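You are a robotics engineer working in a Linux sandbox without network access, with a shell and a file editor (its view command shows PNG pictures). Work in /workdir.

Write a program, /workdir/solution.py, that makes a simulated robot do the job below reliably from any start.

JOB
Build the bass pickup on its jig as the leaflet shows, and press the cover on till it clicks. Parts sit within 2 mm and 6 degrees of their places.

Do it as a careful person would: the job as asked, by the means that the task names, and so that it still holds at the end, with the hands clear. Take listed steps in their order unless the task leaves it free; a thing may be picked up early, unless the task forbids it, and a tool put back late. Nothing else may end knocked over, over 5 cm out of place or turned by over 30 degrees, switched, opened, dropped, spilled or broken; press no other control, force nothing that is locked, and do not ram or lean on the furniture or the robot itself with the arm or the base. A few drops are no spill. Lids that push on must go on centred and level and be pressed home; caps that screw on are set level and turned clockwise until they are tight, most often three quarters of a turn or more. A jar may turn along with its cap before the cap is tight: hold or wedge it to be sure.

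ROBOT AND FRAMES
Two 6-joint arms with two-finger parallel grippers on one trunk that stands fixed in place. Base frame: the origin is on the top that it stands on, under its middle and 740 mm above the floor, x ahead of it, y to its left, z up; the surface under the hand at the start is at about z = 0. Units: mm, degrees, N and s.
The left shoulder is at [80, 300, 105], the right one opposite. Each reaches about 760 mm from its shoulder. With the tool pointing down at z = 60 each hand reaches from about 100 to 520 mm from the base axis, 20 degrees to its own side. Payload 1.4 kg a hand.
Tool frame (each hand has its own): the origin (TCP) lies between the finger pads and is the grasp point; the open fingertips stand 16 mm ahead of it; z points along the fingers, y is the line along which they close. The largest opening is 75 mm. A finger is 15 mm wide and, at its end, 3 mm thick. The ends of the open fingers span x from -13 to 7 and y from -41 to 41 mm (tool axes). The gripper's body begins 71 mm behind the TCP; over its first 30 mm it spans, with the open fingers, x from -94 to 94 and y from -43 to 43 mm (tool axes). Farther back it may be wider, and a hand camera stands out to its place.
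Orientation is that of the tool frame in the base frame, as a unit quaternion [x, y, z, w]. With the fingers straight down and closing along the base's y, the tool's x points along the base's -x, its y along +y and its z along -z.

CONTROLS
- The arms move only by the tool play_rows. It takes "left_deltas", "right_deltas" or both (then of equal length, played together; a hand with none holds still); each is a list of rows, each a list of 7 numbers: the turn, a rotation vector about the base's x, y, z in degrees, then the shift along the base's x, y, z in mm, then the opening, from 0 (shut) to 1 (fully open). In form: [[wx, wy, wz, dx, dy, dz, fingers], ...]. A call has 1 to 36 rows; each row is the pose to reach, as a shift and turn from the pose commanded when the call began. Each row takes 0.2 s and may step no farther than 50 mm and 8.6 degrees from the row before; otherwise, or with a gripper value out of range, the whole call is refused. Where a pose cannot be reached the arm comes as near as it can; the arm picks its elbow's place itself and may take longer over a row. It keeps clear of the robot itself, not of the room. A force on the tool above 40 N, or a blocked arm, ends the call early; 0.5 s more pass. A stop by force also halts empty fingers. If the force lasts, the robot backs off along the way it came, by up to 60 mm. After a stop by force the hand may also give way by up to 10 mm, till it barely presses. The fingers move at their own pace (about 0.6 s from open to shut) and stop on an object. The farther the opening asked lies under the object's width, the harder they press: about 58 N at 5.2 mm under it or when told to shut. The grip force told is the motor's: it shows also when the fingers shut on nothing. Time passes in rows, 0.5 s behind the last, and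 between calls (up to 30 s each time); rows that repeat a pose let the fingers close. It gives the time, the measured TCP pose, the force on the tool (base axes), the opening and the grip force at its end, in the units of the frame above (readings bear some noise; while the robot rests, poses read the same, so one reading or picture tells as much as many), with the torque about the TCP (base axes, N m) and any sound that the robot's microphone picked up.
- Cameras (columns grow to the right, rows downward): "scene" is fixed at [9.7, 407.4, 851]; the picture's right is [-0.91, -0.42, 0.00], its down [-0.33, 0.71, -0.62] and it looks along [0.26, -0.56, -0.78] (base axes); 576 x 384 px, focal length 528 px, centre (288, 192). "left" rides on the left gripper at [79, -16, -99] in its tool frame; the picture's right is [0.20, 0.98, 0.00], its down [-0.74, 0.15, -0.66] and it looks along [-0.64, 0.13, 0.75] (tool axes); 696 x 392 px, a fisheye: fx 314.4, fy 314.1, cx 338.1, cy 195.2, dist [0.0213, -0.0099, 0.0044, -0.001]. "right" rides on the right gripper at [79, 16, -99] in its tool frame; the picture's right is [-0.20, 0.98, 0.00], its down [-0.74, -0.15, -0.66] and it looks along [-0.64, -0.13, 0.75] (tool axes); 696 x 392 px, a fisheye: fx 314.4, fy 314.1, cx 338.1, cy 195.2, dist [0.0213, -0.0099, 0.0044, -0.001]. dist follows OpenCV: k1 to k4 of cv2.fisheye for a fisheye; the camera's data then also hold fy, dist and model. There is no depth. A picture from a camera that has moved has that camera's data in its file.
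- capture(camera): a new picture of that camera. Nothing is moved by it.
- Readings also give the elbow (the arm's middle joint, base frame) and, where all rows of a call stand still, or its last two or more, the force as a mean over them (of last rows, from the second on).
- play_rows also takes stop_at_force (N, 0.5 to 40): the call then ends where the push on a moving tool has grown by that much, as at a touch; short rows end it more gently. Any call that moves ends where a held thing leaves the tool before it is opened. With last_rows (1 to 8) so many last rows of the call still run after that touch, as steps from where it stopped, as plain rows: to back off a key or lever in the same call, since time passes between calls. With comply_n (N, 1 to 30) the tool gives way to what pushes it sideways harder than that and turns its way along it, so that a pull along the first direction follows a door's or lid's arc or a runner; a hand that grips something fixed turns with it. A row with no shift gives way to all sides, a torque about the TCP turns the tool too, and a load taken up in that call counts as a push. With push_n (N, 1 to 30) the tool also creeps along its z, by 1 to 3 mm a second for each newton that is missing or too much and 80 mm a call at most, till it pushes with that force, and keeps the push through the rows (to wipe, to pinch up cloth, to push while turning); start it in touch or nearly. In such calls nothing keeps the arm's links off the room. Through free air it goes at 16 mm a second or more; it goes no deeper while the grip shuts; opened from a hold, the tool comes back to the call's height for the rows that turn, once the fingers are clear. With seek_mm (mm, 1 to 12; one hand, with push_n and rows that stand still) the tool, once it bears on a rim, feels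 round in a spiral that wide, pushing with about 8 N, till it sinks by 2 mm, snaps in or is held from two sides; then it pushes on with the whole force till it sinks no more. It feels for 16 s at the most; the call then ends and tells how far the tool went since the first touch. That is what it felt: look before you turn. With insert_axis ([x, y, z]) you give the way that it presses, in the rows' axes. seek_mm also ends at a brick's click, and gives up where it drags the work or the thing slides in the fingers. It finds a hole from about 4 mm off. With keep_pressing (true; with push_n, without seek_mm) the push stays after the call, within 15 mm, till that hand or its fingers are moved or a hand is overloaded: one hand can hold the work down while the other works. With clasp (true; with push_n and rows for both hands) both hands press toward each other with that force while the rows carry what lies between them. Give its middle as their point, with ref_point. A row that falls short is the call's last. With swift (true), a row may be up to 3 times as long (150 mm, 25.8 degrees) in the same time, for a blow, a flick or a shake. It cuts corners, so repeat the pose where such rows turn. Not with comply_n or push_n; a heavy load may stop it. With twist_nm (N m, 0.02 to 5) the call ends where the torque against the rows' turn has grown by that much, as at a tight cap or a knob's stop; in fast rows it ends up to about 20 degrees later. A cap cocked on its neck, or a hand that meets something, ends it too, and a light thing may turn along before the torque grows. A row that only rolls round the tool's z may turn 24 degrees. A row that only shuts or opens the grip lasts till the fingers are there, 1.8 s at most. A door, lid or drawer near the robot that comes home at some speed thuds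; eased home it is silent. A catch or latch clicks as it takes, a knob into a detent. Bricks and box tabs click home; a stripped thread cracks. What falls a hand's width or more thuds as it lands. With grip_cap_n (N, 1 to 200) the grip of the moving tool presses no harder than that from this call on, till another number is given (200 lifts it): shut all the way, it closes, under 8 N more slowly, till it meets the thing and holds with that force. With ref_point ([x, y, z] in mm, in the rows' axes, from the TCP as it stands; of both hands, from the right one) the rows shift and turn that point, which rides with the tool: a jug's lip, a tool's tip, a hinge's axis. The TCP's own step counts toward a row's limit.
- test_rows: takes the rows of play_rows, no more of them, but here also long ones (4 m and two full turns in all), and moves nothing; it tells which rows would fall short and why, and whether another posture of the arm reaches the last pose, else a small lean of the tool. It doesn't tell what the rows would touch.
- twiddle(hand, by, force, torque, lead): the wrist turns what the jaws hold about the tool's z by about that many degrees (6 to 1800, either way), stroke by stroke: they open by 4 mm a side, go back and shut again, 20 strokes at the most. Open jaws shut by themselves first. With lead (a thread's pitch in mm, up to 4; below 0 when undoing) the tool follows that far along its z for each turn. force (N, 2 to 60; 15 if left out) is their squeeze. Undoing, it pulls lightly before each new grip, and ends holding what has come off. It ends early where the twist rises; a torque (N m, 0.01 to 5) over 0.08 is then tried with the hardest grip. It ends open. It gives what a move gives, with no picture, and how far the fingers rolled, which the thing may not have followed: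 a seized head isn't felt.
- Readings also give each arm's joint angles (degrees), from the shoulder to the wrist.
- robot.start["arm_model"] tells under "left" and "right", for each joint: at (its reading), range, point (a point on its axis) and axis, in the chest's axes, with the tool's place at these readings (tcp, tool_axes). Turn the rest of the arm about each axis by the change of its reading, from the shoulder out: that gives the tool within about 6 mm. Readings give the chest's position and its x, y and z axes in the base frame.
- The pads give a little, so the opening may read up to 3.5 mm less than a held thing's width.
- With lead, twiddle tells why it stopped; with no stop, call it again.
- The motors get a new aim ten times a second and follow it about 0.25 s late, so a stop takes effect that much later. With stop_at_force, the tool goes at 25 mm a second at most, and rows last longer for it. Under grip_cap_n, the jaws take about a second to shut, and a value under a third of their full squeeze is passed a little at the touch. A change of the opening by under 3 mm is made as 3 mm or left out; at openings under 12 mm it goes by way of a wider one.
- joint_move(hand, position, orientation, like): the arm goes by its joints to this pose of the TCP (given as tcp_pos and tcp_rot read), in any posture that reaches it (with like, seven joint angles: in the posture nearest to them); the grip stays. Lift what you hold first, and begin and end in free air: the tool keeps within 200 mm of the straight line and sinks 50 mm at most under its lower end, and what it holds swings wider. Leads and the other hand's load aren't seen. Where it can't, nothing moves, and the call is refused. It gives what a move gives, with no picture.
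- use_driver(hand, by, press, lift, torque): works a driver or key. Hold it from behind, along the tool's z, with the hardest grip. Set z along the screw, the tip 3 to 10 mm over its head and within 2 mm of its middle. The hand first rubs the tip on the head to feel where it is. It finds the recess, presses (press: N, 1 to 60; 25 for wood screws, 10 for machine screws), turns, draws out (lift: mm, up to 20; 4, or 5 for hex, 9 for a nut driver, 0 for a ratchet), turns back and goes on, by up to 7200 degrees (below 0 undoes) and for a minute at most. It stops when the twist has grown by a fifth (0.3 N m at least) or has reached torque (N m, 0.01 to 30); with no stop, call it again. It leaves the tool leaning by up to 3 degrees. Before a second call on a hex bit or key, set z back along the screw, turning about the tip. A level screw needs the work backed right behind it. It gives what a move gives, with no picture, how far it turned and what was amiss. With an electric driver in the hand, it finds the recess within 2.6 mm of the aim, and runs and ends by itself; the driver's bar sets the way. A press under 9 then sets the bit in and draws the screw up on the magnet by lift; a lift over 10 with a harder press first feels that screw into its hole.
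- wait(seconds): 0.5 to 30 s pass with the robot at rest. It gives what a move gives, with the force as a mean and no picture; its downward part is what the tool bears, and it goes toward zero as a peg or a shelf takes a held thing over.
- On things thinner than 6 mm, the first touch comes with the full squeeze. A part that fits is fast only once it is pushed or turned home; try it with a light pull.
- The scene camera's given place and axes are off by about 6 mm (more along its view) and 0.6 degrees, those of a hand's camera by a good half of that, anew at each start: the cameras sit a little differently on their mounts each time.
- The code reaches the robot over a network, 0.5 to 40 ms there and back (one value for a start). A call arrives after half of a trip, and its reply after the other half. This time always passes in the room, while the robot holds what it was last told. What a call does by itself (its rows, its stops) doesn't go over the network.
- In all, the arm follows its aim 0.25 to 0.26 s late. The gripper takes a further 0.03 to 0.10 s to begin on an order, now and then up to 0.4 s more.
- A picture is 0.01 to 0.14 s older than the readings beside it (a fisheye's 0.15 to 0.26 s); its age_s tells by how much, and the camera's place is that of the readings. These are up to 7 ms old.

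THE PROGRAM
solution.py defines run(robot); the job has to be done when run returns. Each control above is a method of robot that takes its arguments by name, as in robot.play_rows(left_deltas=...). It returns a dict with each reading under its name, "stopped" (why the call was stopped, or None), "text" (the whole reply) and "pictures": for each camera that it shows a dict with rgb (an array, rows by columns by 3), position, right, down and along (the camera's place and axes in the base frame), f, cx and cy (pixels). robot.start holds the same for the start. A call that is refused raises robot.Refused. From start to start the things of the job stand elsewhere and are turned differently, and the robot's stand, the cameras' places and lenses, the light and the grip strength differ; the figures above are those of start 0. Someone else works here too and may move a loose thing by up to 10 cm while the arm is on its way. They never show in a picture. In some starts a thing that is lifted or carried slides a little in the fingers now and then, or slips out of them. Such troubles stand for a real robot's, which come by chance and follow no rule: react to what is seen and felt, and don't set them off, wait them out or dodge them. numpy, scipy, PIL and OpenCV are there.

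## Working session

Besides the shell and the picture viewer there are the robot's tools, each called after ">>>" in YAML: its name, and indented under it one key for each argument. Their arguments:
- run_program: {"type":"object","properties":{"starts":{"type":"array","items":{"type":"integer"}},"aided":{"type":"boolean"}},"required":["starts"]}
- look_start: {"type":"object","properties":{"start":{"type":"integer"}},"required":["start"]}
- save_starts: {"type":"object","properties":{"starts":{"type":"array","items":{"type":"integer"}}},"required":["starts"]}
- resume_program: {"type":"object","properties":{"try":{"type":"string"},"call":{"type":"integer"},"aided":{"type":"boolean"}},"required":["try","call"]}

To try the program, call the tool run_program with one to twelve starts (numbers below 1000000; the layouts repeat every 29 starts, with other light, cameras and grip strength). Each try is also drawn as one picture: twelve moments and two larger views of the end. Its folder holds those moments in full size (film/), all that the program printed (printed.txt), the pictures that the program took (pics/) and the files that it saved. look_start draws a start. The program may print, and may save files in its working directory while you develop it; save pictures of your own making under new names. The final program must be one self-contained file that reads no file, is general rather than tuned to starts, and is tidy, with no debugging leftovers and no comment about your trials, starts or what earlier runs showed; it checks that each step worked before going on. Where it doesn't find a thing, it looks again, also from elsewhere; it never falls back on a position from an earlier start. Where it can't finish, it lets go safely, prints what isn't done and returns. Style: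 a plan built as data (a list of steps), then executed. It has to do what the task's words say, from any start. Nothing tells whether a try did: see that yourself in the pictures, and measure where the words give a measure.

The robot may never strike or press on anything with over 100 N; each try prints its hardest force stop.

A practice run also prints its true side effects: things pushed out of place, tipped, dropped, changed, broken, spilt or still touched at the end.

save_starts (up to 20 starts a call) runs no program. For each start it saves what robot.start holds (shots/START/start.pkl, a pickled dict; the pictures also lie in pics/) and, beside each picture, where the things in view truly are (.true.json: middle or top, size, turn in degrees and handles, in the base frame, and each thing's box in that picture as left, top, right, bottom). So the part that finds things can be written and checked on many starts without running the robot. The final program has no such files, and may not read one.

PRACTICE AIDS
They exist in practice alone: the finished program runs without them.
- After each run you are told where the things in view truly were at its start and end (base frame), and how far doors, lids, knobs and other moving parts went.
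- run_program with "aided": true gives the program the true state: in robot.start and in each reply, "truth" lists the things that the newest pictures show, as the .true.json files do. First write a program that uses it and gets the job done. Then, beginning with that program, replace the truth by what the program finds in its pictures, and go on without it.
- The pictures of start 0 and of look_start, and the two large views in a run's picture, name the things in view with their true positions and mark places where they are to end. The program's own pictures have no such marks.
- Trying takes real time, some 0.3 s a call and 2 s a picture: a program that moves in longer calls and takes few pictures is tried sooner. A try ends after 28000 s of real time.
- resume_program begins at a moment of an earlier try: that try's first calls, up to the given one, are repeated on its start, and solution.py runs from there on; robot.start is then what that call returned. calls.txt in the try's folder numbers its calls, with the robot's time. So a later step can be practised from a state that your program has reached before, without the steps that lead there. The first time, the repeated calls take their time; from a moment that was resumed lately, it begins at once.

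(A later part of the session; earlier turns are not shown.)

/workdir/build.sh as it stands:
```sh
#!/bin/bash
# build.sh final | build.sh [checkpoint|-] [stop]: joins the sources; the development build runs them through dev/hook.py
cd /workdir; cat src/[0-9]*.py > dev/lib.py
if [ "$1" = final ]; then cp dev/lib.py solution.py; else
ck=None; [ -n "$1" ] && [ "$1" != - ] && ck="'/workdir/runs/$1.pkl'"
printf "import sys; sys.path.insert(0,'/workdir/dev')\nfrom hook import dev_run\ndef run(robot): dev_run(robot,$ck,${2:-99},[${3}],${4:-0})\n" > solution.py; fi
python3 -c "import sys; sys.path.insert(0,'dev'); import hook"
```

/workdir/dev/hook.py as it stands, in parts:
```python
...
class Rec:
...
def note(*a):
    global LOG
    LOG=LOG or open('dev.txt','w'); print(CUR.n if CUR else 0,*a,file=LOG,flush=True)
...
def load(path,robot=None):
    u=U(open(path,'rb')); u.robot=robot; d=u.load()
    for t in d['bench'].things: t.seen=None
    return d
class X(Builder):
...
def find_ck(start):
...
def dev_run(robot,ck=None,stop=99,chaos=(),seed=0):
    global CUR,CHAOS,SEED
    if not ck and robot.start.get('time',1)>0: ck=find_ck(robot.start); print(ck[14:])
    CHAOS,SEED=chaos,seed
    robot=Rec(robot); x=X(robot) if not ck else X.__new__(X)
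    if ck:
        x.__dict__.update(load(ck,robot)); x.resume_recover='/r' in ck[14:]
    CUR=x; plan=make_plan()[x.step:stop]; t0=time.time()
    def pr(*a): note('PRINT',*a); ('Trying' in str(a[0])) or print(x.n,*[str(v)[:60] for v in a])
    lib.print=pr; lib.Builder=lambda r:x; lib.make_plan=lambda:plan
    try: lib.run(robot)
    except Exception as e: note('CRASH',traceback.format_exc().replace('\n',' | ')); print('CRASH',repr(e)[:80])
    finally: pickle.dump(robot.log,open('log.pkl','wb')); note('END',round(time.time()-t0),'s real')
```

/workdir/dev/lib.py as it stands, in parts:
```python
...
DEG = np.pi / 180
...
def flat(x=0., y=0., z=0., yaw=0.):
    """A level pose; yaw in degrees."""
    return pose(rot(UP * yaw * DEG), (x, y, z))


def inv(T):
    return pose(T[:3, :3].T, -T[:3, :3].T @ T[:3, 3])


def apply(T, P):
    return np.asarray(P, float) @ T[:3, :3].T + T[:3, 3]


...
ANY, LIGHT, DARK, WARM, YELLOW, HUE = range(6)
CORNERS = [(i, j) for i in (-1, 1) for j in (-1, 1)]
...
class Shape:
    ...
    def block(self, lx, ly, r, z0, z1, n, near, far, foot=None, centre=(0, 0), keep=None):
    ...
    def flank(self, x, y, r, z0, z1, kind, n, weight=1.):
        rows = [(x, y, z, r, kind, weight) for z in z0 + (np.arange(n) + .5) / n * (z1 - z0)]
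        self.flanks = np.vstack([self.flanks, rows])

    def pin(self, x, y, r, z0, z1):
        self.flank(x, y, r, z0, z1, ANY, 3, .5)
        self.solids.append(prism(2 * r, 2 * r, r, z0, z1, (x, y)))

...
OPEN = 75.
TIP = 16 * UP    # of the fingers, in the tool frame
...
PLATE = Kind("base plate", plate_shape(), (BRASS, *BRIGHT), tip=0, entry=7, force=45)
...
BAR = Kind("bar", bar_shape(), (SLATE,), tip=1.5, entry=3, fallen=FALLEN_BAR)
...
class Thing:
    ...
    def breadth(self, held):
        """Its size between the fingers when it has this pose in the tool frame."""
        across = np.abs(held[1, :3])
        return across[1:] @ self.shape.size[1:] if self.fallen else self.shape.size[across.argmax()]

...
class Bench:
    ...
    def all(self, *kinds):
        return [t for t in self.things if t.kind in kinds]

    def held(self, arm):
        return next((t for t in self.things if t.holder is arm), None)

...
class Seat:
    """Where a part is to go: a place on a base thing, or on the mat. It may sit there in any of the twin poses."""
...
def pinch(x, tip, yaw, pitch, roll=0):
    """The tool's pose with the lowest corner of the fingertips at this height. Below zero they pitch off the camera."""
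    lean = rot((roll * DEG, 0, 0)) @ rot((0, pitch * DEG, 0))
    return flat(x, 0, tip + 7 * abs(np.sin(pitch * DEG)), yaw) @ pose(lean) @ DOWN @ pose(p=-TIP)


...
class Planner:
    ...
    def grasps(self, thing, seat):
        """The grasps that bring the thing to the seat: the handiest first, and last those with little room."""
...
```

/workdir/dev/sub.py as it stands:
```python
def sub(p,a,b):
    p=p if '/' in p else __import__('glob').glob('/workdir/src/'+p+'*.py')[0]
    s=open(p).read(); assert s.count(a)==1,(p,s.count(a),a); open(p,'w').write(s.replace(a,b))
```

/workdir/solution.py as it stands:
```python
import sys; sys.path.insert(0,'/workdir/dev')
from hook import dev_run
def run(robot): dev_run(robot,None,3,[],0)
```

```bash
cd /workdir; sed -n 92,118p runs/042_start222/calls.txt | tr '\n' ';'; echo; wc -l runs/042_start222/calls.txt; sed -n 55,80p runs/042_start219/calls.txt | tr '\n' ';'; echo; grep -c capture runs/042_start222/calls.txt; grep -n capture runs/042_start222/calls.txt | sed -n 25,30p;  grep -n capture runs/042_start219/calls.txt | sed -n 20,26p; ls shots | head -50 | tr '\n' ' '; ls runs | tail -70 | tr '\n' ' '
```

```text
92 116.2 s capture;93 116.8 s test_rows;94 122.6 s play_rows;95 122.7 s test_rows;96 123.7 s play_rows;97 125.8 s play_rows;98 125.8 s capture;99 128.5 s test_rows;100 132.1 s play_rows;101 132.1 s capture;102 134.7 s test_rows;103 134.8 s test_rows;104 140.0 s play_rows;105 140.0 s capture;106 141.7 s play_rows;107 142.6 s play_rows;108 143.5 s play_rows;109 144.4 s play_rows;110 145.5 s play_rows;111 146.4 s play_rows;112 147.4 s play_rows;113 148.3 s play_rows;114 149.2 s play_rows;115 149.2 s capture;116 150.5 s play_rows;117 151.4 s play_rows;118 153.5 s play_rows;
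354 runs/042_start222/calls.txt
55 82.4 s play_rows;56 82.5 s capture;57 83.1 s test_rows;58 87.0 s play_rows;59 88.3 s play_rows;60 94.7 s play_rows;61 94.9 s test_rows;62 100.7 s play_rows;63 100.7 s capture;64 108.4 s play_rows;65 108.6 s test_rows;66 113.6 s play_rows;67 113.6 s capture;68 116.1 s test_rows;69 116.2 s test_rows;70 121.0 s play_rows;71 121.0 s capture;72 122.7 s play_rows;73 123.7 s play_rows;74 124.6 s play_rows;75 125.6 s play_rows;76 126.5 s play_rows;77 127.7 s play_rows;78 128.6 s play_rows;79 129.5 s play_rows;80 130.5 s play_rows;
65
78:78 102.6 s capture
88:88 111.7 s capture
92:92 116.2 s capture
98:98 125.8 s capture
101:101 132.1 s capture
105:105 140.0 s capture
43:43 69.0 s capture
52:52 77.7 s capture
56:56 82.5 s capture
63:63 100.7 s capture
67:67 113.6 s capture
71:71 121.0 s capture
82:82 131.4 s capture
0 1 10 11 12 13 14 15 16 17 18 19 2 20 21 22 23 24 25 26 27 28 29 3 30 31 32 33 34 35 36 37 38 39 4 5 6 7 8 9 033_start125 033_start126 033_start127 033_start128 033_start129 033_start130 033_start134 033_start136 034_start126 034_start140 034_start141 034_start142 034_start143 034_start144 034_start145 034_start146 035_start147 035_start148 035_start149 035_start150 035_start151 035_start152 036_start153 036_start154 036_start155 036_start156 036_start157 036_start158 036_start159 036_start160 036_start161 036_start162 037_start163 037_start164 037_start165 037_start166 037_start167 037_start168 037_start169 037_start170 037_start171 038_start167 039_start157 040_start172 040_start173 040_start174 040_start175 040_start176 040_start177 040_start178 040_start179 040_start180 040_start181 040_start186 040_start196 041_start177 042_start211 042_start212 042_start213 042_start214 042_start215 042_start216 042_start217 042_start218 042_start219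 042_start220 042_start221 042_start222 043_start219 043_start222 
```

>>> save_starts:
  starts: [222,219]

```text
shots/222: start.pkl, pics/000_scene.true.json, pics/000_right.true.json, pics/000_left.true.json
shots/219: start.pkl, pics/000_scene.true.json, pics/000_right.true.json, pics/000_left.true.json
```

```bash
cd /workdir; python3 - <<'E'
import sys; sys.path.insert(0,'dev')
from sub import sub
sub('dev/hook.py','''    if not ck and robot.start.get('time',1)>0: ck=find_ck(robot.start); print(ck[14:])
    CHAOS,SEED=chaos,seed
    robot=Rec(robot); x=X(robot) if not ck else X.__new__(X)
''','''    fresh=ck and ck.split('/')[-1].startswith('fresh')
    if not ck and robot.start.get('time',1)>0: ck=find_ck(robot.start); print(ck[14:])
    CHAOS,SEED=chaos,seed
    robot=Rec(robot)
    if fresh:
        now=robot.wait(seconds=.5); robot.start=pickle.load(open(f"/workdir/shots/{ck.split('fresh')[1][:-4]}/start.pkl",'rb')); x=X(robot); ck=None
        for h in x.hands: h.note(now); h.aim=h.read; h.astray=True
    else: x=X(robot) if not ck else X.__new__(X)
''')
E
./build.sh fresh222 3; cat solution.py
```

```text
import sys; sys.path.insert(0,'/workdir/dev')
from hook import dev_run
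def run(robot): dev_run(robot,'/workdir/runs/fresh222.pkl',3,[],0)
```

>>> resume_program:
  try: "042_start222"
  call: 97
  aided: true

```text
start 222: the program ran to its end; ended at 470 s after 293 calls; force stops 0; side effects: none; picture: runs/045_start222/film.png
truly, at the start (base frame, mm): brass base plate middle [170.0, 179.0, 9.0], turned -1.0 degrees; alnico bar middle [358.0, 235.0, 18.0], turned -90.0 degrees; wound coil middle [176.0, -113.0, 6.0], turned -105.0 degrees; wound coil middle [203.0, 103.0, 6.0], turned 28.0 degrees; pole piece middle [301.0, 24.0, 20.0], turned -101.0 degrees; pole piece middle [175.0, 50.0, 11.0], turned -4.0 degrees; pole piece middle [321.0, -182.0, 11.0], turned 130.0 degrees; pole piece middle [412.0, 30.0, 11.0], turned 51.0 degrees; pole piece middle [191.0, -30.0, 11.0], turned -8.0 degrees; pole piece middle [500.0, -206.0, 11.0], turned 85.0 degrees; pole piece middle [396.0, -143.0, 11.0], turned 167.0 degrees; pole piece middle [279.0, -250.0, 11.0], turned 1.0 degrees; pickup cover middle [421.0, -64.0, 11.0], turned 59.0 degrees; knurled post nut middle [398.0, -285.0, 5.0], turned 90.0 degrees; knurled post nut middle [458.0, -285.0, 5.0], turned 90.0 degrees; bridge bar middle [438.0, -345.0, 5.0], turned -90.0 degrees
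truly, at the end (base frame, mm): brass base plate middle [285.0, 52.0, 20.0], turned -90.0 degrees; alnico bar middle [358.0, 235.0, 18.0], turned -90.0 degrees; wound coil middle [176.0, -113.0, 6.0], turned -105.0 degrees; wound coil middle [203.0, 103.0, 6.0], turned 28.0 degrees; pole piece middle [251.0, 60.0, 11.0], turned -105.0 degrees; pole piece middle [175.0, 50.0, 11.0], turned -4.0 degrees; pole piece middle [321.0, -182.0, 11.0], turned 130.0 degrees; pole piece middle [412.0, 30.0, 11.0], turned 51.0 degrees; pole piece middle [191.0, -30.0, 11.0], turned -8.0 degrees; pole piece middle [500.0, -206.0, 11.0], turned 85.0 degrees; pole piece middle [396.0, -143.0, 11.0], turned 167.0 degrees; pole piece middle [279.0, -250.0, 11.0], turned 1.0 degrees; pickup cover middle [421.0, -64.0, 11.0], turned 59.0 degrees; brass saddle middle [258.0, -345.0, 8.0], turned -84.0 degrees; brass saddle middle [318.0, -345.0, 8.0], turned -94.0 degrees; brass saddle middle [258.0, -285.0, 8.0], turned -99.0 degrees
293 Stopped, as it didn't work in several attempts. Not done: se
```

```bash
cd /workdir; cp src_042/* src/ 2>/dev/null; diff -r src src_042 && echo same; grep -v "^[0-9]*   look" runs/045_start222/dev.txt | cut -c1-260 | head -70; python3 - <<'E'
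import gzip,pickle,glob
for p in sorted(glob.glob('/workdir/runs/045_start222/s*.pkl'))[::6]:
    s=pickle.load(gzip.open(p)); print(s['n'],[(x['centre'],x['yaw'],x['tilt']) for x in s['truth'] if 'plate' in x['name']])
E
```

```text
same
1 STEP 0 survey () t126.8
41 jig 316,48,9.7 y91 t0 h5; stand 294,233,2.4 y1 t0 h10; rack 274,-144,7.9 y91 t0 h11; base  276,49,12.5 y91 t25 h2; cover 411,-65,10.8 y60 t0 h11; coil 167,-119,6.1 y76 t0 h7; coil 189,98,5.9 y29 t0 h7; bar 342,233,18.2 y91 t1 h10; pole  238,56,11.1 y14 t0 h
41 STEP 1 clear_jig () t187.0
41 STEP 2 fit ('base plate',) t187.0
43 TAKE base plate [276.  49.  13.] t25 right r411 grip [29.  0. 17.] [  0. -10.   0.] 62.5
58 PRINT Trying again: something is in the way of the right hand.
58 RECOVER t207.2
63 TAKE base plate [276.  49.  13.] t25 right r411 grip [29.  0. 17.] [  0. -10.   0.] 62.5
78 PRINT Trying again: the fingers don't get round the base plate.
78 RECOVER t225.6
84 TAKE base plate [276.  49.  13.] t25 left r331 grip [37. -0. 17.] [ 31.  -0. 177.] 62.5
99 PRINT Trying again: something is in the way of the left hand.
99 RECOVER t254.5
104 TAKE base plate [276.  49.  13.] t25 left r331 grip [-15.   0.  17.] [-19.   0. 179.] 62.5
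120 PRINT Trying again: the fingers don't get round the base plate.
120 RECOVER t274.5
125 TAKE base plate [276.  50.  13.] t25 left r330 grip [-15.   0.  17.] [-19.   0. 179.] 62.5
141 PRINT Trying again: the fingers don't get round the base plate.
141 RECOVER t293.8
147 TAKE base plate [276.  50.  13.] t25 right r411 grip [-32.   0.  16.] [0. 0. 0.] 62.5
162 PRINT Trying again: the fingers don't get round the base plate.
162 RECOVER t322.6
167 TAKE base plate [276.  50.  13.] t25 right r411 grip [-32.   0.  16.] [0. 0. 0.] 62.5
184 PRINT Trying again: the fingers don't get round the base plate.
184 RECOVER t342.9
190 TAKE base plate [276.  49.  13.] t25 left r331 grip [-32.   0.  16.] [  0.   0. 180.] 62.5
207 PRINT Trying again: something is in the way of the left hand.
207 RECOVER t374.1
212 TAKE base plate [276.  49.  13.] t25 left r331 grip [-32.   0.  16.] [  0.   0. 180.] 62.5
227 PRINT Trying again: something is in the way of the left hand.
227 RECOVER t392.7
232 TAKE base plate [276.  49.  13.] t25 left r331 grip [-9. -0. 17.] [ 16.  -0. 179.] 62.5
247 PRINT Trying again: something is in the way of the left hand.
247 RECOVER t411.6
252 TAKE base plate [276.  49.  13.] t25 left r331 grip [-9. -0. 17.] [ 16.  -0. 179.] 62.5
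266 PRINT Trying again: something is in the way of the left hand.
266 RECOVER t429.9
272 TAKE base plate [276.  49.  13.] t25 right r411 grip [-37.   0.  17.] [  0. -20.   0.] 62.5
289 PRINT Trying again: something is in the way of the right hand.
289 RECOVER t461.2
293 PRINT Stopped, as it didn't work in several attempts. Not done: set the base plate on the jig's pins.
293 END 266 s real
2 [([285.0, 52.0, 20.0], -90.0, 25)]
15 [([285.0, 52.0, 20.0], -90.0, 25)]
28 [([285.0, 52.0, 20.0], -90.0, 25)]
40 [([285.0, 52.0, 20.0], -90.0, 25)]
81 [([285.0, 52.0, 20.0], -90.0, 25)]
123 [([285.0, 52.0, 20.0], -90.0, 25)]
165 [([285.0, 52.0, 20.0], -90.0, 25)]
210 [([285.0, 52.0, 20.0], -90.0, 25)]
250 [([285.0, 52.0, 20.0], -90.0, 25)]
292 [([285.0, 52.0, 20.0], -90.0, 25)]
```

```bash
cd /workdir; grep -h -A8 "TAKE base plate" runs/03[2-9]*/dev.txt runs/04[13]*/dev.txt | grep -v "  look" | grep -A1 "TAKE base" | grep -v "^--" | paste - - | sed -E 's/.*\] t([0-9]+) (l|r)[a-z]+ r[0-9]+ grip \[ *(-?[0-9]+).*\t[0-9]+ +(held|PRINT Trying again: the [a-z ]+).*/\1 x\3 \4/' | sort -n | uniq -c | awk '{printf "%s; ",$0}' | tr -s ' '; echo
python3 - <<'E'
import sys; sys.path.insert(0,'dev')
from sub import sub
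sub('20','''def plate_shape(lx=101.8, ly=55.5, r=5.3, h=2.3, ears=127.9, ear_y=15.8, hole_x=56.5, post_x=40.9, post_y=15, seat=9.2):
''','''POST_X, POST_Y, POST_R = 40.9, 15, 3.75    # the posts that carry the coils


def plate_shape(lx=101.8, ly=55.5, r=5.3, h=2.3, ears=127.9, ear_y=15.8, hole_x=56.5, seat=9.2):
''')
sub('20','''    for i, j in CORNERS:
        s.block(7.5, 7.5, 3.75, h, seat, (0, 0, 3), LIGHT, None, DARK, (i * post_x, j * post_y))
        s.flank(i * post_x, j * post_y, 3.75, h, seat, DARK, 2, .5)
        s.pin(i * post_x, j * post_y, 1.9, seat, 18)
''','''    for x, y in np.multiply(CORNERS, (POST_X, POST_Y)):
        s.block(2 * POST_R, 2 * POST_R, POST_R, h, seat, (0, 0, 3), LIGHT, None, DARK, (x, y))
        s.flank(x, y, POST_R, h, seat, DARK, 2, .5)
        s.pin(x, y, 1.9, seat, 18)
''')
sub('50','''        across = np.abs(held[1, :3])
        return across[1:]''','''        if self.kind is PLATE and abs(apply(inv(held), TIP)[0]) > POST_X - 8:
            return 2 * (POST_Y + POST_R)
        across = np.abs(held[1, :3])
        return across[1:]''')
sub('70','''        else:
            shifts = (0,) if kind is BAR and seat.base else''','''        elif kind is PLATE:
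            # A finger meets the mat before it gets to the low edge of a leaning plate; two posts give a hold then.
            lean = np.arcsin(abs(thing.T[2, 1])) / DEG
            for yaw, pitch in itertools.product((0, 180), (0, -10, -20, -30, 12)):
                for x in (0, -12, 12, -24, 24):
                    yield abs(pitch) + abs(x) + 8 * max(lean - 10, 0), *[pinch(x, kind.tip, yaw, pitch)] * 2
                for x in (-POST_X, POST_X):
                    yield abs(pitch) + POSTCOST, *[pinch(x, height + .5, yaw, pitch)] * 2
        else:
            shifts = (0,) if kind is BAR and seat.base else'''.replace('POSTCOST','-60'))
E
./build.sh fresh222 3
```

```text
 17 0 x0 held; 5 1 x0 held; 1 1 x5 held; 1 2 x0 held; 2 3 x0 held; 1 3 x12 held; 1 3 x3 held; 2 5 x-3 held; 2 5 x0 held; 2 6 x-3 held; 1 6 x0 held; 1 7 x0 held; 1 9 x0 PRINT Trying again: the base plate isn; 5 9 x0 held; 1 9 x3 held; 2 10 x0 held; 1 11 x0 held; 1 14 x35 held; 1 16 x-12 held; 1 17 x0 held; 1 18 x0 held; 2 21 x0 held; 1 39 TAKE base plate [250. 477. 14.] t17 left r260 grip [ 0. 0. 16.] [0. 0. 0.] 68.5	56 HEARD None STOP stopped in row 5 (left hand): the held thing left the tool; the commanded pose is now the measured one [np.float64(2.0), np.float64(0.4)]; 1 151 TAKE base plate [164. 57. 1.] t1 left r264 grip [ 0. 0. 16.] [ 0. 0. 180.] 68.5	167 HEARD None STOP stopped in row 5 (left hand): the held thing left the tool; the commanded pose is now the measured one [np.float64(1.0), np.float64(0.8)]; 
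```

>>> resume_program:
  try: "042_start222"
  call: 97
  aided: true

```text
start 222: the program ran to its end; ended at 188 s after 41 calls; force stops 0; side effects: none; picture: runs/046_start222/film.png
truly, at the start (base frame, mm): brass base plate middle [170.0, 179.0, 9.0], turned -1.0 degrees; alnico bar middle [358.0, 235.0, 18.0], turned -90.0 degrees; wound coil middle [176.0, -113.0, 6.0], turned -105.0 degrees; wound coil middle [203.0, 103.0, 6.0], turned 28.0 degrees; pole piece middle [301.0, 24.0, 20.0], turned -101.0 degrees; pole piece middle [175.0, 50.0, 11.0], turned -4.0 degrees; pole piece middle [321.0, -182.0, 11.0], turned 130.0 degrees; pole piece middle [412.0, 30.0, 11.0], turned 51.0 degrees; pole piece middle [191.0, -30.0, 11.0], turned -8.0 degrees; pole piece middle [500.0, -206.0, 11.0], turned 85.0 degrees; pole piece middle [396.0, -143.0, 11.0], turned 167.0 degrees; pole piece middle [279.0, -250.0, 11.0], turned 1.0 degrees; pickup cover middle [421.0, -64.0, 11.0], turned 59.0 degrees; knurled post nut middle [398.0, -285.0, 5.0], turned 90.0 degrees; knurled post nut middle [458.0, -285.0, 5.0], turned 90.0 degrees; bridge bar middle [438.0, -345.0, 5.0], turned -90.0 degrees
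truly, at the end (base frame, mm): brass base plate middle [285.0, 52.0, 20.0], turned -90.0 degrees; alnico bar middle [358.0, 235.0, 18.0], turned -90.0 degrees; wound coil middle [176.0, -113.0, 6.0], turned -105.0 degrees; wound coil middle [203.0, 103.0, 6.0], turned 28.0 degrees; pole piece middle [321.0, -182.0, 11.0], turned 130.0 degrees; pole piece middle [412.0, 30.0, 11.0], turned 51.0 degrees; pole piece middle [191.0, -30.0, 11.0], turned -8.0 degrees; pole piece middle [500.0, -206.0, 11.0], turned 85.0 degrees; pole piece middle [396.0, -143.0, 11.0], turned 167.0 degrees; pole piece middle [279.0, -250.0, 11.0], turned 1.0 degrees; pickup cover middle [421.0, -64.0, 11.0], turned 59.0 degrees; brass saddle middle [258.0, -345.0, 8.0], turned -84.0 degrees; brass saddle middle [318.0, -345.0, 8.0], turned -94.0 degrees; brass saddle middle [258.0, -285.0, 8.0], turned -99.0 degrees; brass saddle middle [318.0, -285.0, 8.0], turned -79.0 degrees; red bass body middle [383.0, -624.0, 32.0], turned -90.0 degrees
CRASH TypeError("unsupported operand type(s) for +: 'float' and 'tuple'")
```

```bash
cd /workdir; d=$(ls -d runs/*start222 | tail -1); echo $d; tail -n +22 $d/dev.txt | cut -c1-260 | head -40
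```

```text
runs/046_start222
41 STEP 1 clear_jig () t188.0
41 STEP 2 fit ('base plate',) t188.0
41 CRASH Traceback (most recent call last): |   File "/workdir/dev/hook.py", line 118, in dev_run |     try: lib.run(robot) |          ~~~~~~~^^^^^^^ |   File "/workdir/dev/lib.py", line 2022, in run |     builder.carry_out(action, arguments) |     ~~~~~~~~~~~
41 END 61 s real
```

```bash
cd /workdir; grep CRASH runs/046_start222/dev.txt | tr '|' '\n' | tail -8 | cut -c1-170; grep -n "shifts\|rolls" src/70_builder.py | cut -c1-140
```

```text
   File "/workdir/dev/lib.py", line 1713, in choose_grasp 
     for grasp in itertools.islice(self.planner.grasps(thing, seat), 40): 
                  ~~~~~~~~~~~~~~~~^^^^^^^^^^^^^^^^^^^^^^^^^^^^^^^^^^^^^^ 
   File "/workdir/dev/lib.py", line 1530, in grasps 
     openings = np.minimum(thing.breadth(inv(grip if thing.fallen else square)) + (13, 7), OPEN) 
                           ~~~~~~~~~~~~~~~~~~~~~~~~~~~~~~~~~~~~~~~~~~~~~~~~~~~~~^~~~~~~~~ 
 TypeError: unsupported operand type(s) for +: 'float' and 'tuple' 
 
73:            shifts = (0,) if kind is BAR and seat.base else (0, -12, 12, -24, 24, -32, 32)
74:            rolls = [roll for roll in (0, -7, 7, -13, 13) if kind.tip + width * abs(roll) * DEG <= .7 * height]
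77:            for yaw, pitch, x, roll in itertools.product((0, 180), (0, -10, -20, -30, 12), shifts, rolls):
```

```bash
cd /workdir; python3 - <<'E'
import sys; sys.path.insert(0,'dev')
from sub import sub
sub('70','''np.minimum(thing.breadth(inv(grip if thing.fallen else square)) + (13, 7), OPEN)''','''np.minimum(thing.breadth(inv(grip if thing.fallen else square)) + np.array([13, 7]), OPEN)''')
E
./build.sh fresh222 3; python3 - <<'E'
import sys; sys.path.insert(0,'/workdir/dev')
from hook import *
d=load('/workdir/runs/046_start222/c41.pkl'); B=d['bench']; t=B.all(PLATE)[0]
for g in itertools.islice(d['planner'].grasps(t,Seat(PLATE,d['work']['jig'],flat(z=20.2))),4): print(g.hand.side,apply(g.grip,TIP).round(1),g.opening)
E
```

```text
left [-40.9   0.    2.8] 50.5
right [-40.9   0.    2.8] 50.5
left [-40.9   0.    4. ] 50.5
left [40.9  0.   4. ] 50.5
```

>>> resume_program:
  try: "042_start222"
  call: 97
  aided: true

```text
start 222: the program ran to its end; ended at 231 s after 81 calls; force stops 0; side effects: none; picture: runs/047_start222/film.png
truly, at the start (base frame, mm): brass base plate middle [170.0, 179.0, 9.0], turned -1.0 degrees; alnico bar middle [358.0, 235.0, 18.0], turned -90.0 degrees; wound coil middle [176.0, -113.0, 6.0], turned -105.0 degrees; wound coil middle [203.0, 103.0, 6.0], turned 28.0 degrees; pole piece middle [301.0, 24.0, 20.0], turned -101.0 degrees; pole piece middle [175.0, 50.0, 11.0], turned -4.0 degrees; pole piece middle [321.0, -182.0, 11.0], turned 130.0 degrees; pole piece middle [412.0, 30.0, 11.0], turned 51.0 degrees; pole piece middle [191.0, -30.0, 11.0], turned -8.0 degrees; pole piece middle [500.0, -206.0, 11.0], turned 85.0 degrees; pole piece middle [396.0, -143.0, 11.0], turned 167.0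 degrees; pole piece middle [279.0, -250.0, 11.0], turned 1.0 degrees; pickup cover middle [421.0, -64.0, 11.0], turned 59.0 degrees; knurled post nut middle [398.0, -285.0, 5.0], turned 90.0 degrees; knurled post nut middle [458.0, -285.0, 5.0], turned 90.0 degrees; bridge bar middle [438.0, -345.0, 5.0], turned -90.0 degrees
truly, at the end (base frame, mm): brass base plate middle [328.0, 50.0, 29.0], turned -90.0 degrees; alnico bar middle [358.0, 235.0, 18.0], turned -90.0 degrees; wound coil middle [176.0, -113.0, 6.0], turned -105.0 degrees; wound coil middle [203.0, 103.0, 6.0], turned 28.0 degrees; pole piece middle [251.0, 60.0, 11.0], turned -105.0 degrees; pole piece middle [175.0, 50.0, 11.0], turned -4.0 degrees; pole piece middle [321.0, -182.0, 11.0], turned 130.0 degrees; pole piece middle [412.0, 30.0, 11.0], turned 51.0 degrees; pole piece middle [191.0, -30.0, 11.0], turned -8.0 degrees; pole piece middle [500.0, -206.0, 11.0], turned 85.0 degrees; pole piece middle [279.0, -250.0, 11.0], turned 1.0 degrees; pickup cover middle [421.0, -64.0, 11.0], turned 59.0 degrees; brass saddle middle [258.0, -345.0, 8.0], turned -84.0 degrees; brass saddle middle [318.0, -345.0, 8.0], turned -94.0 degrees; brass saddle middle [258.0, -285.0, 8.0], turned -99.0 degrees; brass saddle middle [318.0, -285.0, 8.0], turned -79.0 degrees
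81 The pickup is built and its cover has clicked.
```

```bash
cd /workdir; d=$(ls -d runs/*start222 | tail -1); echo $d; sed -n '/STEP 2/,$p' $d/dev.txt | cut -c1-260 | head -30
```

```text
runs/047_start222
41 STEP 2 fit ('base plate',) t188.2
43 TAKE base plate [275.  49.  13.] t25 left r330 grip [-41.   0.  19.] [  0.   0. 180.] 50.5
45   look l 0.5s ra100 co99 po80 po81 po98 po92 ji96 ba86 po100 po98
57   look l 0.3s ra100 co98 po92 po100 po100 po97 ji95 ba86
61   look l 0.5s ra100 co100 co100 po81 po96 po100 po96 ji91 *ba84
61   held w 36.5 [ 0.6  0.4 -0.4 -0.2  0.3  0.4]
62 PUT base plate on jig
64   look l 0.4s ra100 co98 co100 po95 po96 po91 po94 ji95 *ba88 po84
67   lower [0 0] 0.5,1.1,15.0/3 1.3,0.8,11.7/2 F -1.3
68   look l 0.4s co100 co100 po93 po98 po96 po90 ji100 *ba86
77   lower [0 0] 0.3,-0.1,9.6/1 0.3,-0.2,8.1/1 0.7,0.0,7.1/1 0.7,0.0,7.1/1 0.5,-0.2,2.5/-1 0.5,-0.2,0.6/0 -0.4,0.1,-0.3/3 -0.6,-0.0,-0.6/7 -0.5,-0.1,-0.8/10 F 3.9
81   look l 0.4s ra100 co100 po90 po98 po91 po89 ji98 ba80 po74
81   SEATED True 0.8 [ 0.1  0.1 -0.2 -0.7  0.8 -0.2] [([328.0, 50.0, 29.0], -90.0, 0)]
81 PRINT The pickup is built and its cover has clicked.
81 END 100 s real
```

```bash
cd /workdir; ./build.sh - 3
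```

```text
(no output)
```

>>> run_program:
  starts: [157,211,215,219,223,226,229,232]
  aided: true

```text
start 157: the program ran to its end; ended at 92 s after 69 calls; force stops 0; side effects: none; picture: runs/048_start157/film.png
truly, at the start (base frame, mm): brass base plate middle [249.0, 471.0, 21.0], turned -111.0 degrees; alnico bar middle [358.0, 485.0, 18.0], turned -90.0 degrees; wound coil middle [468.0, 226.0, 6.0], turned -9.0 degrees; wound coil middle [422.0, 328.0, 6.0], turned 114.0 degrees; pole piece middle [214.0, 368.0, 11.0], turned 118.0 degrees; pole piece middle [234.0, 239.0, 11.0], turned -2.0 degrees; pole piece middle [334.0, 406.0, 11.0], turned -11.0 degrees; pole piece middle [427.0, 406.0, 11.0], turned -95.0 degrees; pole piece middle [238.0, 274.0, 11.0], turned 174.0 degrees; pole piece middle [185.0, 223.0, 11.0], turned 127.0 degrees; pole piece middle [544.0, 67.0, 11.0], turned -88.0 degrees; pole piece middle [459.0, 169.0, 11.0], turned -78.0 degrees; pickup cover middle [441.0, 508.0, 11.0], turned -94.0 degrees; red bass body middle [383.0, -374.0, 32.0], turned -90.0 degrees; bridge bar middle [438.0, -95.0, 5.0], turned -90.0 degrees; pickup leaflet middle [642.0, 315.0, 133.0], turned -90.0 degrees
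truly, at the end (base frame, mm): brass base plate middle [328.0, 300.0, 29.0], turned 90.0 degrees; alnico bar middle [358.0, 485.0, 18.0], turned -90.0 degrees; wound coil middle [468.0, 226.0, 6.0], turned -9.0 degrees; wound coil middle [422.0, 328.0, 6.0], turned 114.0 degrees; pole piece middle [214.0, 368.0, 11.0], turned 118.0 degrees; pole piece middle [234.0, 239.0, 11.0], turned -2.0 degrees; pole piece middle [334.0, 406.0, 11.0], turned -11.0 degrees; pole piece middle [427.0, 406.0, 11.0], turned -95.0 degrees; pole piece middle [238.0, 274.0, 11.0], turned 174.0 degrees; pole piece middle [185.0, 223.0, 11.0], turned 127.0 degrees; pole piece middle [544.0, 67.0, 11.0], turned -88.0 degrees; pole piece middle [459.0, 169.0, 11.0], turned -78.0 degrees; pickup cover middle [441.0, 508.0, 11.0], turned -94.0 degrees; red bass body middle [383.0, -374.0, 32.0], turned -90.0 degrees; brass saddle middle [318.0, -35.0, 8.0], turned -79.0 degrees; knurled post nut middle [398.0, -35.0, 5.0], turned 90.0 degrees
69 The pickup is built and its cover has clicked.

start 211: the program ran to its end; ended at 149 s after 114 calls; force stops 0; side effects: none; picture: runs/048_start211/film.png
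truly, at the start (base frame, mm): brass base plate middle [268.0, 384.0, 21.0], turned -94.0 degrees; alnico bar middle [308.0, 435.0, 18.0], turned -90.0 degrees; wound coil middle [349.0, 43.0, 6.0], turned -30.0 degrees; wound coil middle [107.0, 80.0, 6.0], turned 90.0 degrees; pole piece middle [171.0, 141.0, 11.0], turned -134.0 degrees; pole piece middle [189.0, 182.0, 11.0], turned 25.0 degrees; pole piece middle [209.0, 332.0, 11.0], turned 20.0 degrees; pole piece middle [151.0, 22.0, 11.0], turned 93.0 degrees; pole piece middle [110.0, 153.0, 11.0], turned 25.0 degrees; pole piece middle [246.0, 227.0, 20.0], turned -26.0 degrees; pole piece middle [299.0, -18.0, 11.0], turned -40.0 degrees; pickup cover middle [384.0, 241.0, 11.0], turned -2.0 degrees; red bass body middle [333.0, -424.0, 32.0], turned -90.0 degrees; pickup leaflet middle [582.0, 280.0, 133.0], turned -90.0 degrees; bridge leaflet middle [592.0, -280.0, 133.0], turned -90.0 degrees; bridge bar middle [388.0, -145.0, 5.0], turned -90.0 degrees
truly, at the end (base frame, mm): brass base plate middle [278.0, 250.0, 29.0], turned 90.0 degrees; alnico bar middle [308.0, 435.0, 18.0], turned -90.0 degrees; wound coil middle [349.0, 43.0, 6.0], turned -30.0 degrees; wound coil middle [107.0, 80.0, 6.0], turned 90.0 degrees; pole piece middle [171.0, 141.0, 11.0], turned -134.0 degrees; pole piece middle [189.0, 182.0, 11.0], turned 25.0 degrees; pole piece middle [209.0, 332.0, 11.0], turned 20.0 degrees; pole piece middle [151.0, 22.0, 11.0], turned 93.0 degrees; pole piece middle [110.0, 153.0, 11.0], turned 25.0 degrees; pole piece middle [313.0, 123.0, 11.0], turned -38.0 degrees; pole piece middle [58.0, 87.0, 11.0], turned -78.0 degrees; pole piece middle [299.0, -18.0, 11.0], turned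 -40.0 degrees; pickup cover middle [384.0, 241.0, 11.0], turned -2.0 degrees; red bass body middle [333.0, -424.0, 32.0], turned -90.0 degrees; pickup leaflet middle [582.0, 280.0, 133.0], turned -90.0 degrees; brass saddle middle [208.0, -145.0, 8.0], turned -84.0 degrees
114 The pickup is built and its cover has clicked.

start 215: the program ran to its end; ended at 88 s after 66 calls; force stops 0; side effects: none; picture: runs/048_start215/film.png
truly, at the start (base frame, mm): brass base plate middle [249.0, 471.0, 21.0], turned -111.0 degrees; alnico bar middle [358.0, 485.0, 18.0], turned -90.0 degrees; wound coil middle [468.0, 226.0, 6.0], turned -9.0 degrees; wound coil middle [422.0, 328.0, 6.0], turned 114.0 degrees; pole piece middle [214.0, 368.0, 11.0], turned 118.0 degrees; pole piece middle [234.0, 239.0, 11.0], turned -2.0 degrees; pole piece middle [334.0, 406.0, 11.0], turned -11.0 degrees; pole piece middle [427.0, 406.0, 11.0], turned -95.0 degrees; pole piece middle [238.0, 274.0, 11.0], turned 174.0 degrees; pole piece middle [185.0, 223.0, 11.0], turned 127.0 degrees; pole piece middle [544.0, 67.0, 11.0], turned -88.0 degrees; pole piece middle [459.0, 169.0, 11.0], turned -78.0 degrees; pickup cover middle [441.0, 508.0, 11.0], turned -94.0 degrees; red bass body middle [383.0, -374.0, 32.0], turned -90.0 degrees; bridge bar middle [438.0, -95.0, 5.0], turned -90.0 degrees; pickup leaflet middle [642.0, 315.0, 133.0], turned -90.0 degrees
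truly, at the end (base frame, mm): brass base plate middle [328.0, 300.0, 29.0], turned 90.0 degrees; alnico bar middle [358.0, 485.0, 18.0], turned -90.0 degrees; wound coil middle [468.0, 226.0, 6.0], turned -9.0 degrees; wound coil middle [422.0, 328.0, 6.0], turned 114.0 degrees; pole piece middle [214.0, 368.0, 11.0], turned 118.0 degrees; pole piece middle [234.0, 239.0, 11.0], turned -2.0 degrees; pole piece middle [334.0, 406.0, 11.0], turned -11.0 degrees; pole piece middle [427.0, 406.0, 11.0], turned -95.0 degrees; pole piece middle [238.0, 274.0, 11.0], turned 174.0 degrees; pole piece middle [185.0, 223.0, 11.0], turned 127.0 degrees; pole piece middle [544.0, 67.0, 11.0], turned -88.0 degrees; pole piece middle [459.0, 169.0, 11.0], turned -78.0 degrees; pickup cover middle [441.0, 508.0, 11.0], turned -94.0 degrees; red bass body middle [383.0, -374.0, 32.0], turned -90.0 degrees; brass saddle middle [318.0, -35.0, 8.0], turned -79.0 degrees; brass saddle middle [258.0, -35.0, 8.0], turned -99.0 degrees
66 The pickup is built and its cover has clicked.

start 219: the program ran to its end; ended at 102 s after 78 calls; force stops 0; side effects: none; picture: runs/048_start219/film.png
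truly, at the start (base frame, mm): brass base plate middle [230.0, 191.0, 12.0], turned 61.0 degrees; alnico bar middle [358.0, 135.0, 18.0], turned -90.0 degrees; wound coil middle [417.0, -74.0, 6.0], turned -97.0 degrees; wound coil middle [128.0, -147.0, 6.0], turned 105.0 degrees; pole piece middle [474.0, -128.0, 11.0], turned -108.0 degrees; pole piece middle [447.0, -166.0, 11.0], turned -143.0 degrees; pole piece middle [464.0, 41.0, 11.0], turned 21.0 degrees; pole piece middle [349.0, -216.0, 11.0], turned -97.0 degrees; pole piece middle [516.0, 47.0, 11.0], turned -142.0 degrees; pole piece middle [445.0, -204.0, 11.0], turned 63.0 degrees; pickup cover middle [182.0, -36.0, 11.0], turned -175.0 degrees; knurled post nut middle [398.0, -385.0, 5.0], turned 90.0 degrees; knurled post nut middle [458.0, -385.0, 5.0], turned 90.0 degrees; brass saddle middle [318.0, -385.0, 8.0], turned -79.0 degrees; bridge bar middle [438.0, -445.0, 5.0], turned -90.0 degrees; brass saddle middle [258.0, -385.0, 8.0], turned -99.0 degrees
truly, at the end (base frame, mm): brass base plate middle [328.0, -50.0, 29.0], turned 90.0 degrees; alnico bar middle [358.0, 135.0, 18.0], turned -90.0 degrees; wound coil middle [417.0, -74.0, 6.0], turned -97.0 degrees; wound coil middle [128.0, -147.0, 6.0], turned 105.0 degrees; pole piece middle [474.0, -128.0, 11.0], turned -108.0 degrees; pole piece middle [188.0, -162.0, 11.0], turned 19.0 degrees; pole piece middle [464.0, 41.0, 11.0], turned 21.0 degrees; pole piece middle [349.0, -216.0, 11.0], turned -97.0 degrees; pole piece middle [516.0, 47.0, 11.0], turned -142.0 degrees; pole piece middle [170.0, -242.0, 11.0], turned 117.0 degrees; pole piece middle [445.0, -204.0, 11.0], turned 63.0 degrees; pickup cover middle [182.0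, -36.0, 11.0], turned -175.0 degrees; brass saddle middle [258.0, -445.0, 8.0], turned -84.0 degrees; brass saddle middle [258.0, -385.0, 8.0], turned -99.0 degrees; brass saddle middle [318.0, -445.0, 8.0], turned -94.0 degrees; brass saddle middle [318.0, -385.0, 8.0], turned -79.0 degrees
78 The pickup is built and its cover has clicked.

start 223: the program ran to its end; ended at 132 s after 109 calls; force stops 0; side effects: none; picture: runs/048_start223/film.png
truly, at the start (base frame, mm): brass base plate middle [245.0, 461.0, 26.0], turned -82.0 degrees; alnico bar middle [308.0, 435.0, 18.0], turned -90.0 degrees; wound coil middle [461.0, 287.0, 6.0], turned -75.0 degrees; wound coil middle [377.0, 14.0, 6.0], turned -32.0 degrees; pole piece middle [371.0, 350.0, 11.0], turned 130.0 degrees; pole piece middle [275.0, 150.0, 11.0], turned 148.0 degrees; pole piece middle [198.0, 357.0, 11.0], turned 109.0 degrees; pole piece middle [160.0, 305.0, 11.0], turned 37.0 degrees; pole piece middle [75.0, 61.0, 11.0], turned -5.0 degrees; pole piece middle [266.0, 321.0, 20.0], turned -144.0 degrees; pickup cover middle [358.0, 151.0, 11.0], turned 43.0 degrees; red bass body middle [333.0, -424.0, 32.0], turned -90.0 degrees; bridge leaflet middle [592.0, -280.0, 133.0], turned -90.0 degrees; bridge bar middle [388.0, -145.0, 5.0], turned -90.0 degrees; pickup leaflet middle [599.0, 242.0, 133.0], turned -89.0 degrees; brass saddle middle [268.0, -145.0, 8.0], turned -94.0 degrees
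truly, at the end (base frame, mm): brass base plate middle [278.0, 250.0, 29.0], turned -90.0 degrees; alnico bar middle [308.0, 435.0, 18.0], turned -90.0 degrees; wound coil middle [461.0, 287.0, 6.0], turned -75.0 degrees; wound coil middle [377.0, 14.0, 6.0], turned -32.0 degrees; pole piece middle [371.0, 350.0, 11.0], turned 130.0 degrees; pole piece middle [275.0, 150.0, 11.0], turned 148.0 degrees; pole piece middle [198.0, 357.0, 11.0], turned 109.0 degrees; pole piece middle [160.0, 305.0, 11.0], turned 37.0 degrees; pole piece middle [75.0, 61.0, 11.0], turned -5.0 degrees; pole piece middle [366.0, 313.0, 11.0], turned -149.0 degrees; pole piece middle [121.0, 203.0, 11.0], turned -29.0 degrees; pickup cover middle [358.0, 151.0, 11.0], turned 43.0 degrees; red bass body middle [333.0, -424.0, 32.0], turned -90.0 degrees; pickup leaflet middle [599.0, 242.0, 133.0], turned -89.0 degrees; brass saddle middle [208.0, -145.0, 8.0], turned -84.0 degrees; bridge bar middle [388.0, -145.0, 5.0], turned -90.0 degrees
109 The pickup is built and its cover has clicked.

start 226: the program ran to its end; ended at 105 s after 77 calls; force stops 0; side effects: none; picture: runs/048_start226/film.png
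truly, at the start (base frame, mm): brass base plate middle [274.0, 329.0, 16.0], turned -120.0 degrees; alnico bar middle [358.0, 435.0, 18.0], turned -90.0 degrees; wound coil middle [205.0, 171.0, 6.0], turned -97.0 degrees; wound coil middle [469.0, 119.0, 6.0], turned -9.0 degrees; pole piece middle [460.0, 193.0, 11.0], turned -157.0 degrees; pole piece middle [490.0, 411.0, 11.0], turned 28.0 degrees; pole piece middle [255.0, 219.0, 11.0], turned -130.0 degrees; pole piece middle [263.0, 170.0, 11.0], turned 8.0 degrees; pole piece middle [84.0, 39.0, 11.0], turned 66.0 degrees; pole piece middle [54.0, 82.0, 11.0], turned -51.0 degrees; pole piece middle [385.0, 105.0, 11.0], turned 52.0 degrees; pole piece middle [411.0, 24.0, 11.0], turned 47.0 degrees; pickup cover middle [426.0, 275.0, 11.0], turned 107.0 degrees; red bass body middle [383.0, -424.0, 32.0], turned -90.0 degrees; bridge bar middle [438.0, -145.0, 5.0], turned -90.0 degrees; brass saddle middle [318.0, -145.0, 8.0], turned -94.0 degrees
truly, at the end (base frame, mm): brass base plate middle [328.0, 250.0, 29.0], turned 90.0 degrees; alnico bar middle [358.0, 435.0, 18.0], turned -90.0 degrees; wound coil middle [205.0, 171.0, 6.0], turned -97.0 degrees; wound coil middle [469.0, 119.0, 6.0], turned -9.0 degrees; pole piece middle [460.0, 193.0, 11.0], turned -157.0 degrees; pole piece middle [490.0, 411.0, 11.0], turned 28.0 degrees; pole piece middle [255.0, 219.0, 11.0], turned -130.0 degrees; pole piece middle [263.0, 170.0, 11.0], turned 8.0 degrees; pole piece middle [84.0, 39.0, 11.0], turned 66.0 degrees; pole piece middle [54.0, 82.0, 11.0], turned -51.0 degrees; pole piece middle [385.0, 105.0, 11.0], turned 52.0 degrees; pole piece middle [411.0, 24.0, 11.0], turned 47.0 degrees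; pickup cover middle [426.0, 275.0, 11.0], turned 107.0 degrees; red bass body middle [383.0, -424.0, 32.0], turned -90.0 degrees; pickup leaflet middle [647.0, 258.0, 133.0], turned -90.0 degrees; brass saddle middle [318.0, -85.0, 8.0], turned -79.0 degrees
77 The pickup is built and its cover has clicked.

start 229: the program ran to its end; ended at 96 s after 71 calls; force stops 0; side effects: none; picture: runs/048_start229/film.png
truly, at the start (base frame, mm): brass base plate middle [211.0, 54.0, 23.0], turned 113.0 degrees; alnico bar middle [330.0, 343.0, 8.0], turned -85.0 degrees; wound coil middle [195.0, -48.0, 6.0], turned -62.0 degrees; wound coil middle [219.0, 63.0, 6.0], turned -5.0 degrees; pole piece middle [401.0, 222.0, 11.0], turned 73.0 degrees; pole piece middle [414.0, 14.0, 11.0], turned -176.0 degrees; pole piece middle [237.0, 239.0, 11.0], turned -116.0 degrees; pole piece middle [251.0, -136.0, 11.0], turned -119.0 degrees; pole piece middle [401.0, 81.0, 11.0], turned -99.0 degrees; pole piece middle [427.0, -74.0, 11.0], turned 141.0 degrees; pickup cover middle [458.0, 416.0, 11.0], turned 60.0 degrees; bridge bar middle [438.0, -245.0, 5.0], turned -90.0 degrees; brass saddle middle [318.0, -245.0, 8.0], turned -94.0 degrees; knurled post nut middle [398.0, -185.0, 5.0], turned 90.0 degrees; knurled post nut middle [458.0, -185.0, 5.0], turned 90.0 degrees; brass saddle middle [318.0, -185.0, 8.0], turned -79.0 degrees
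truly, at the end (base frame, mm): brass base plate middle [328.0, 150.0, 29.0], turned 90.0 degrees; wound coil middle [195.0, -48.0, 6.0], turned -62.0 degrees; wound coil middle [219.0, 63.0, 6.0], turned -5.0 degrees; pole piece middle [401.0, 222.0, 11.0], turned 73.0 degrees; pole piece middle [237.0, 239.0, 11.0], turned -116.0 degrees; pole piece middle [146.0, 192.0, 11.0], turned -147.0 degrees; pole piece middle [401.0, 81.0, 11.0], turned -99.0 degrees; pole piece middle [427.0, -74.0, 11.0], turned 141.0 degrees; pole piece middle [197.0, 203.0, 11.0], turned -103.0 degrees; pickup cover middle [458.0, 416.0, 11.0], turned 60.0 degrees; brass saddle middle [258.0, -245.0, 8.0], turned -84.0 degrees; red bass body middle [383.0, -524.0, 32.0], turned -90.0 degrees; brass saddle middle [318.0, -245.0, 8.0], turned -94.0 degrees; brass saddle middle [258.0, -185.0, 8.0], turned -99.0 degrees; brass saddle middle [318.0, -185.0, 8.0], turned -79.0 degrees; knurled post nut middle [398.0, -185.0, 5.0], turned 90.0 degrees
71 The pickup is built and its cover has clicked.

start 232: the program ran to its end; ended at 138 s after 113 calls; force stops 0; side effects: none; picture: runs/048_start232/film.png
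truly, at the start (base frame, mm): brass base plate middle [246.0, 12.0, 15.0], turned -169.0 degrees; alnico bar middle [358.0, 151.0, 18.0], turned -91.0 degrees; wound coil middle [107.0, -56.0, 6.0], turned -55.0 degrees; wound coil middle [172.0, -227.0, 6.0], turned 179.0 degrees; pole piece middle [346.0, -345.0, 11.0], turned -29.0 degrees; pole piece middle [490.0, -22.0, 11.0], turned 120.0 degrees; pole piece middle [292.0, -137.0, 11.0], turned 124.0 degrees; pole piece middle [405.0, -265.0, 11.0], turned 37.0 degrees; pole piece middle [448.0, -141.0, 11.0], turned 33.0 degrees; pole piece middle [475.0, 72.0, 11.0], turned -123.0 degrees; pole piece middle [394.0, -106.0, 11.0], turned 8.0 degrees; pole piece middle [360.0, -68.0, 20.0], turned 128.0 degrees; pickup cover middle [483.0, 166.0, 11.0], turned -74.0 degrees; knurled post nut middle [398.0, -385.0, 5.0], turned 90.0 degrees; knurled post nut middle [458.0, -385.0, 5.0], turned 90.0 degrees; brass saddle middle [318.0, -385.0, 8.0], turned -79.0 degrees
truly, at the end (base frame, mm): brass base plate middle [328.0, -50.0, 29.0], turned -90.0 degrees; alnico bar middle [358.0, 151.0, 18.0], turned -91.0 degrees; wound coil middle [107.0, -56.0, 6.0], turned -55.0 degrees; wound coil middle [172.0, -227.0, 6.0], turned 179.0 degrees; pole piece middle [346.0, -345.0, 11.0], turned -29.0 degrees; pole piece middle [490.0, -22.0, 11.0], turned 120.0 degrees; pole piece middle [292.0, -137.0, 11.0], turned 124.0 degrees; pole piece middle [405.0, -265.0, 11.0], turned 37.0 degrees; pole piece middle [448.0, -141.0, 11.0], turned 33.0 degrees; pole piece middle [475.0, 72.0, 11.0], turned -123.0 degrees; pole piece middle [394.0, -106.0, 11.0], turned 8.0 degrees; pole piece middle [247.0, -52.0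, 11.0], turned 153.0 degrees; pickup cover middle [483.0, 166.0, 11.0], turned -74.0 degrees; pickup leaflet middle [642.0, -50.0, 133.0], turned -90.0 degrees; brass saddle middle [318.0, -385.0, 8.0], turned -79.0 degrees; brass saddle middle [258.0, -385.0, 8.0], turned -99.0 degrees
113 The pickup is built and its cover has clicked.
```

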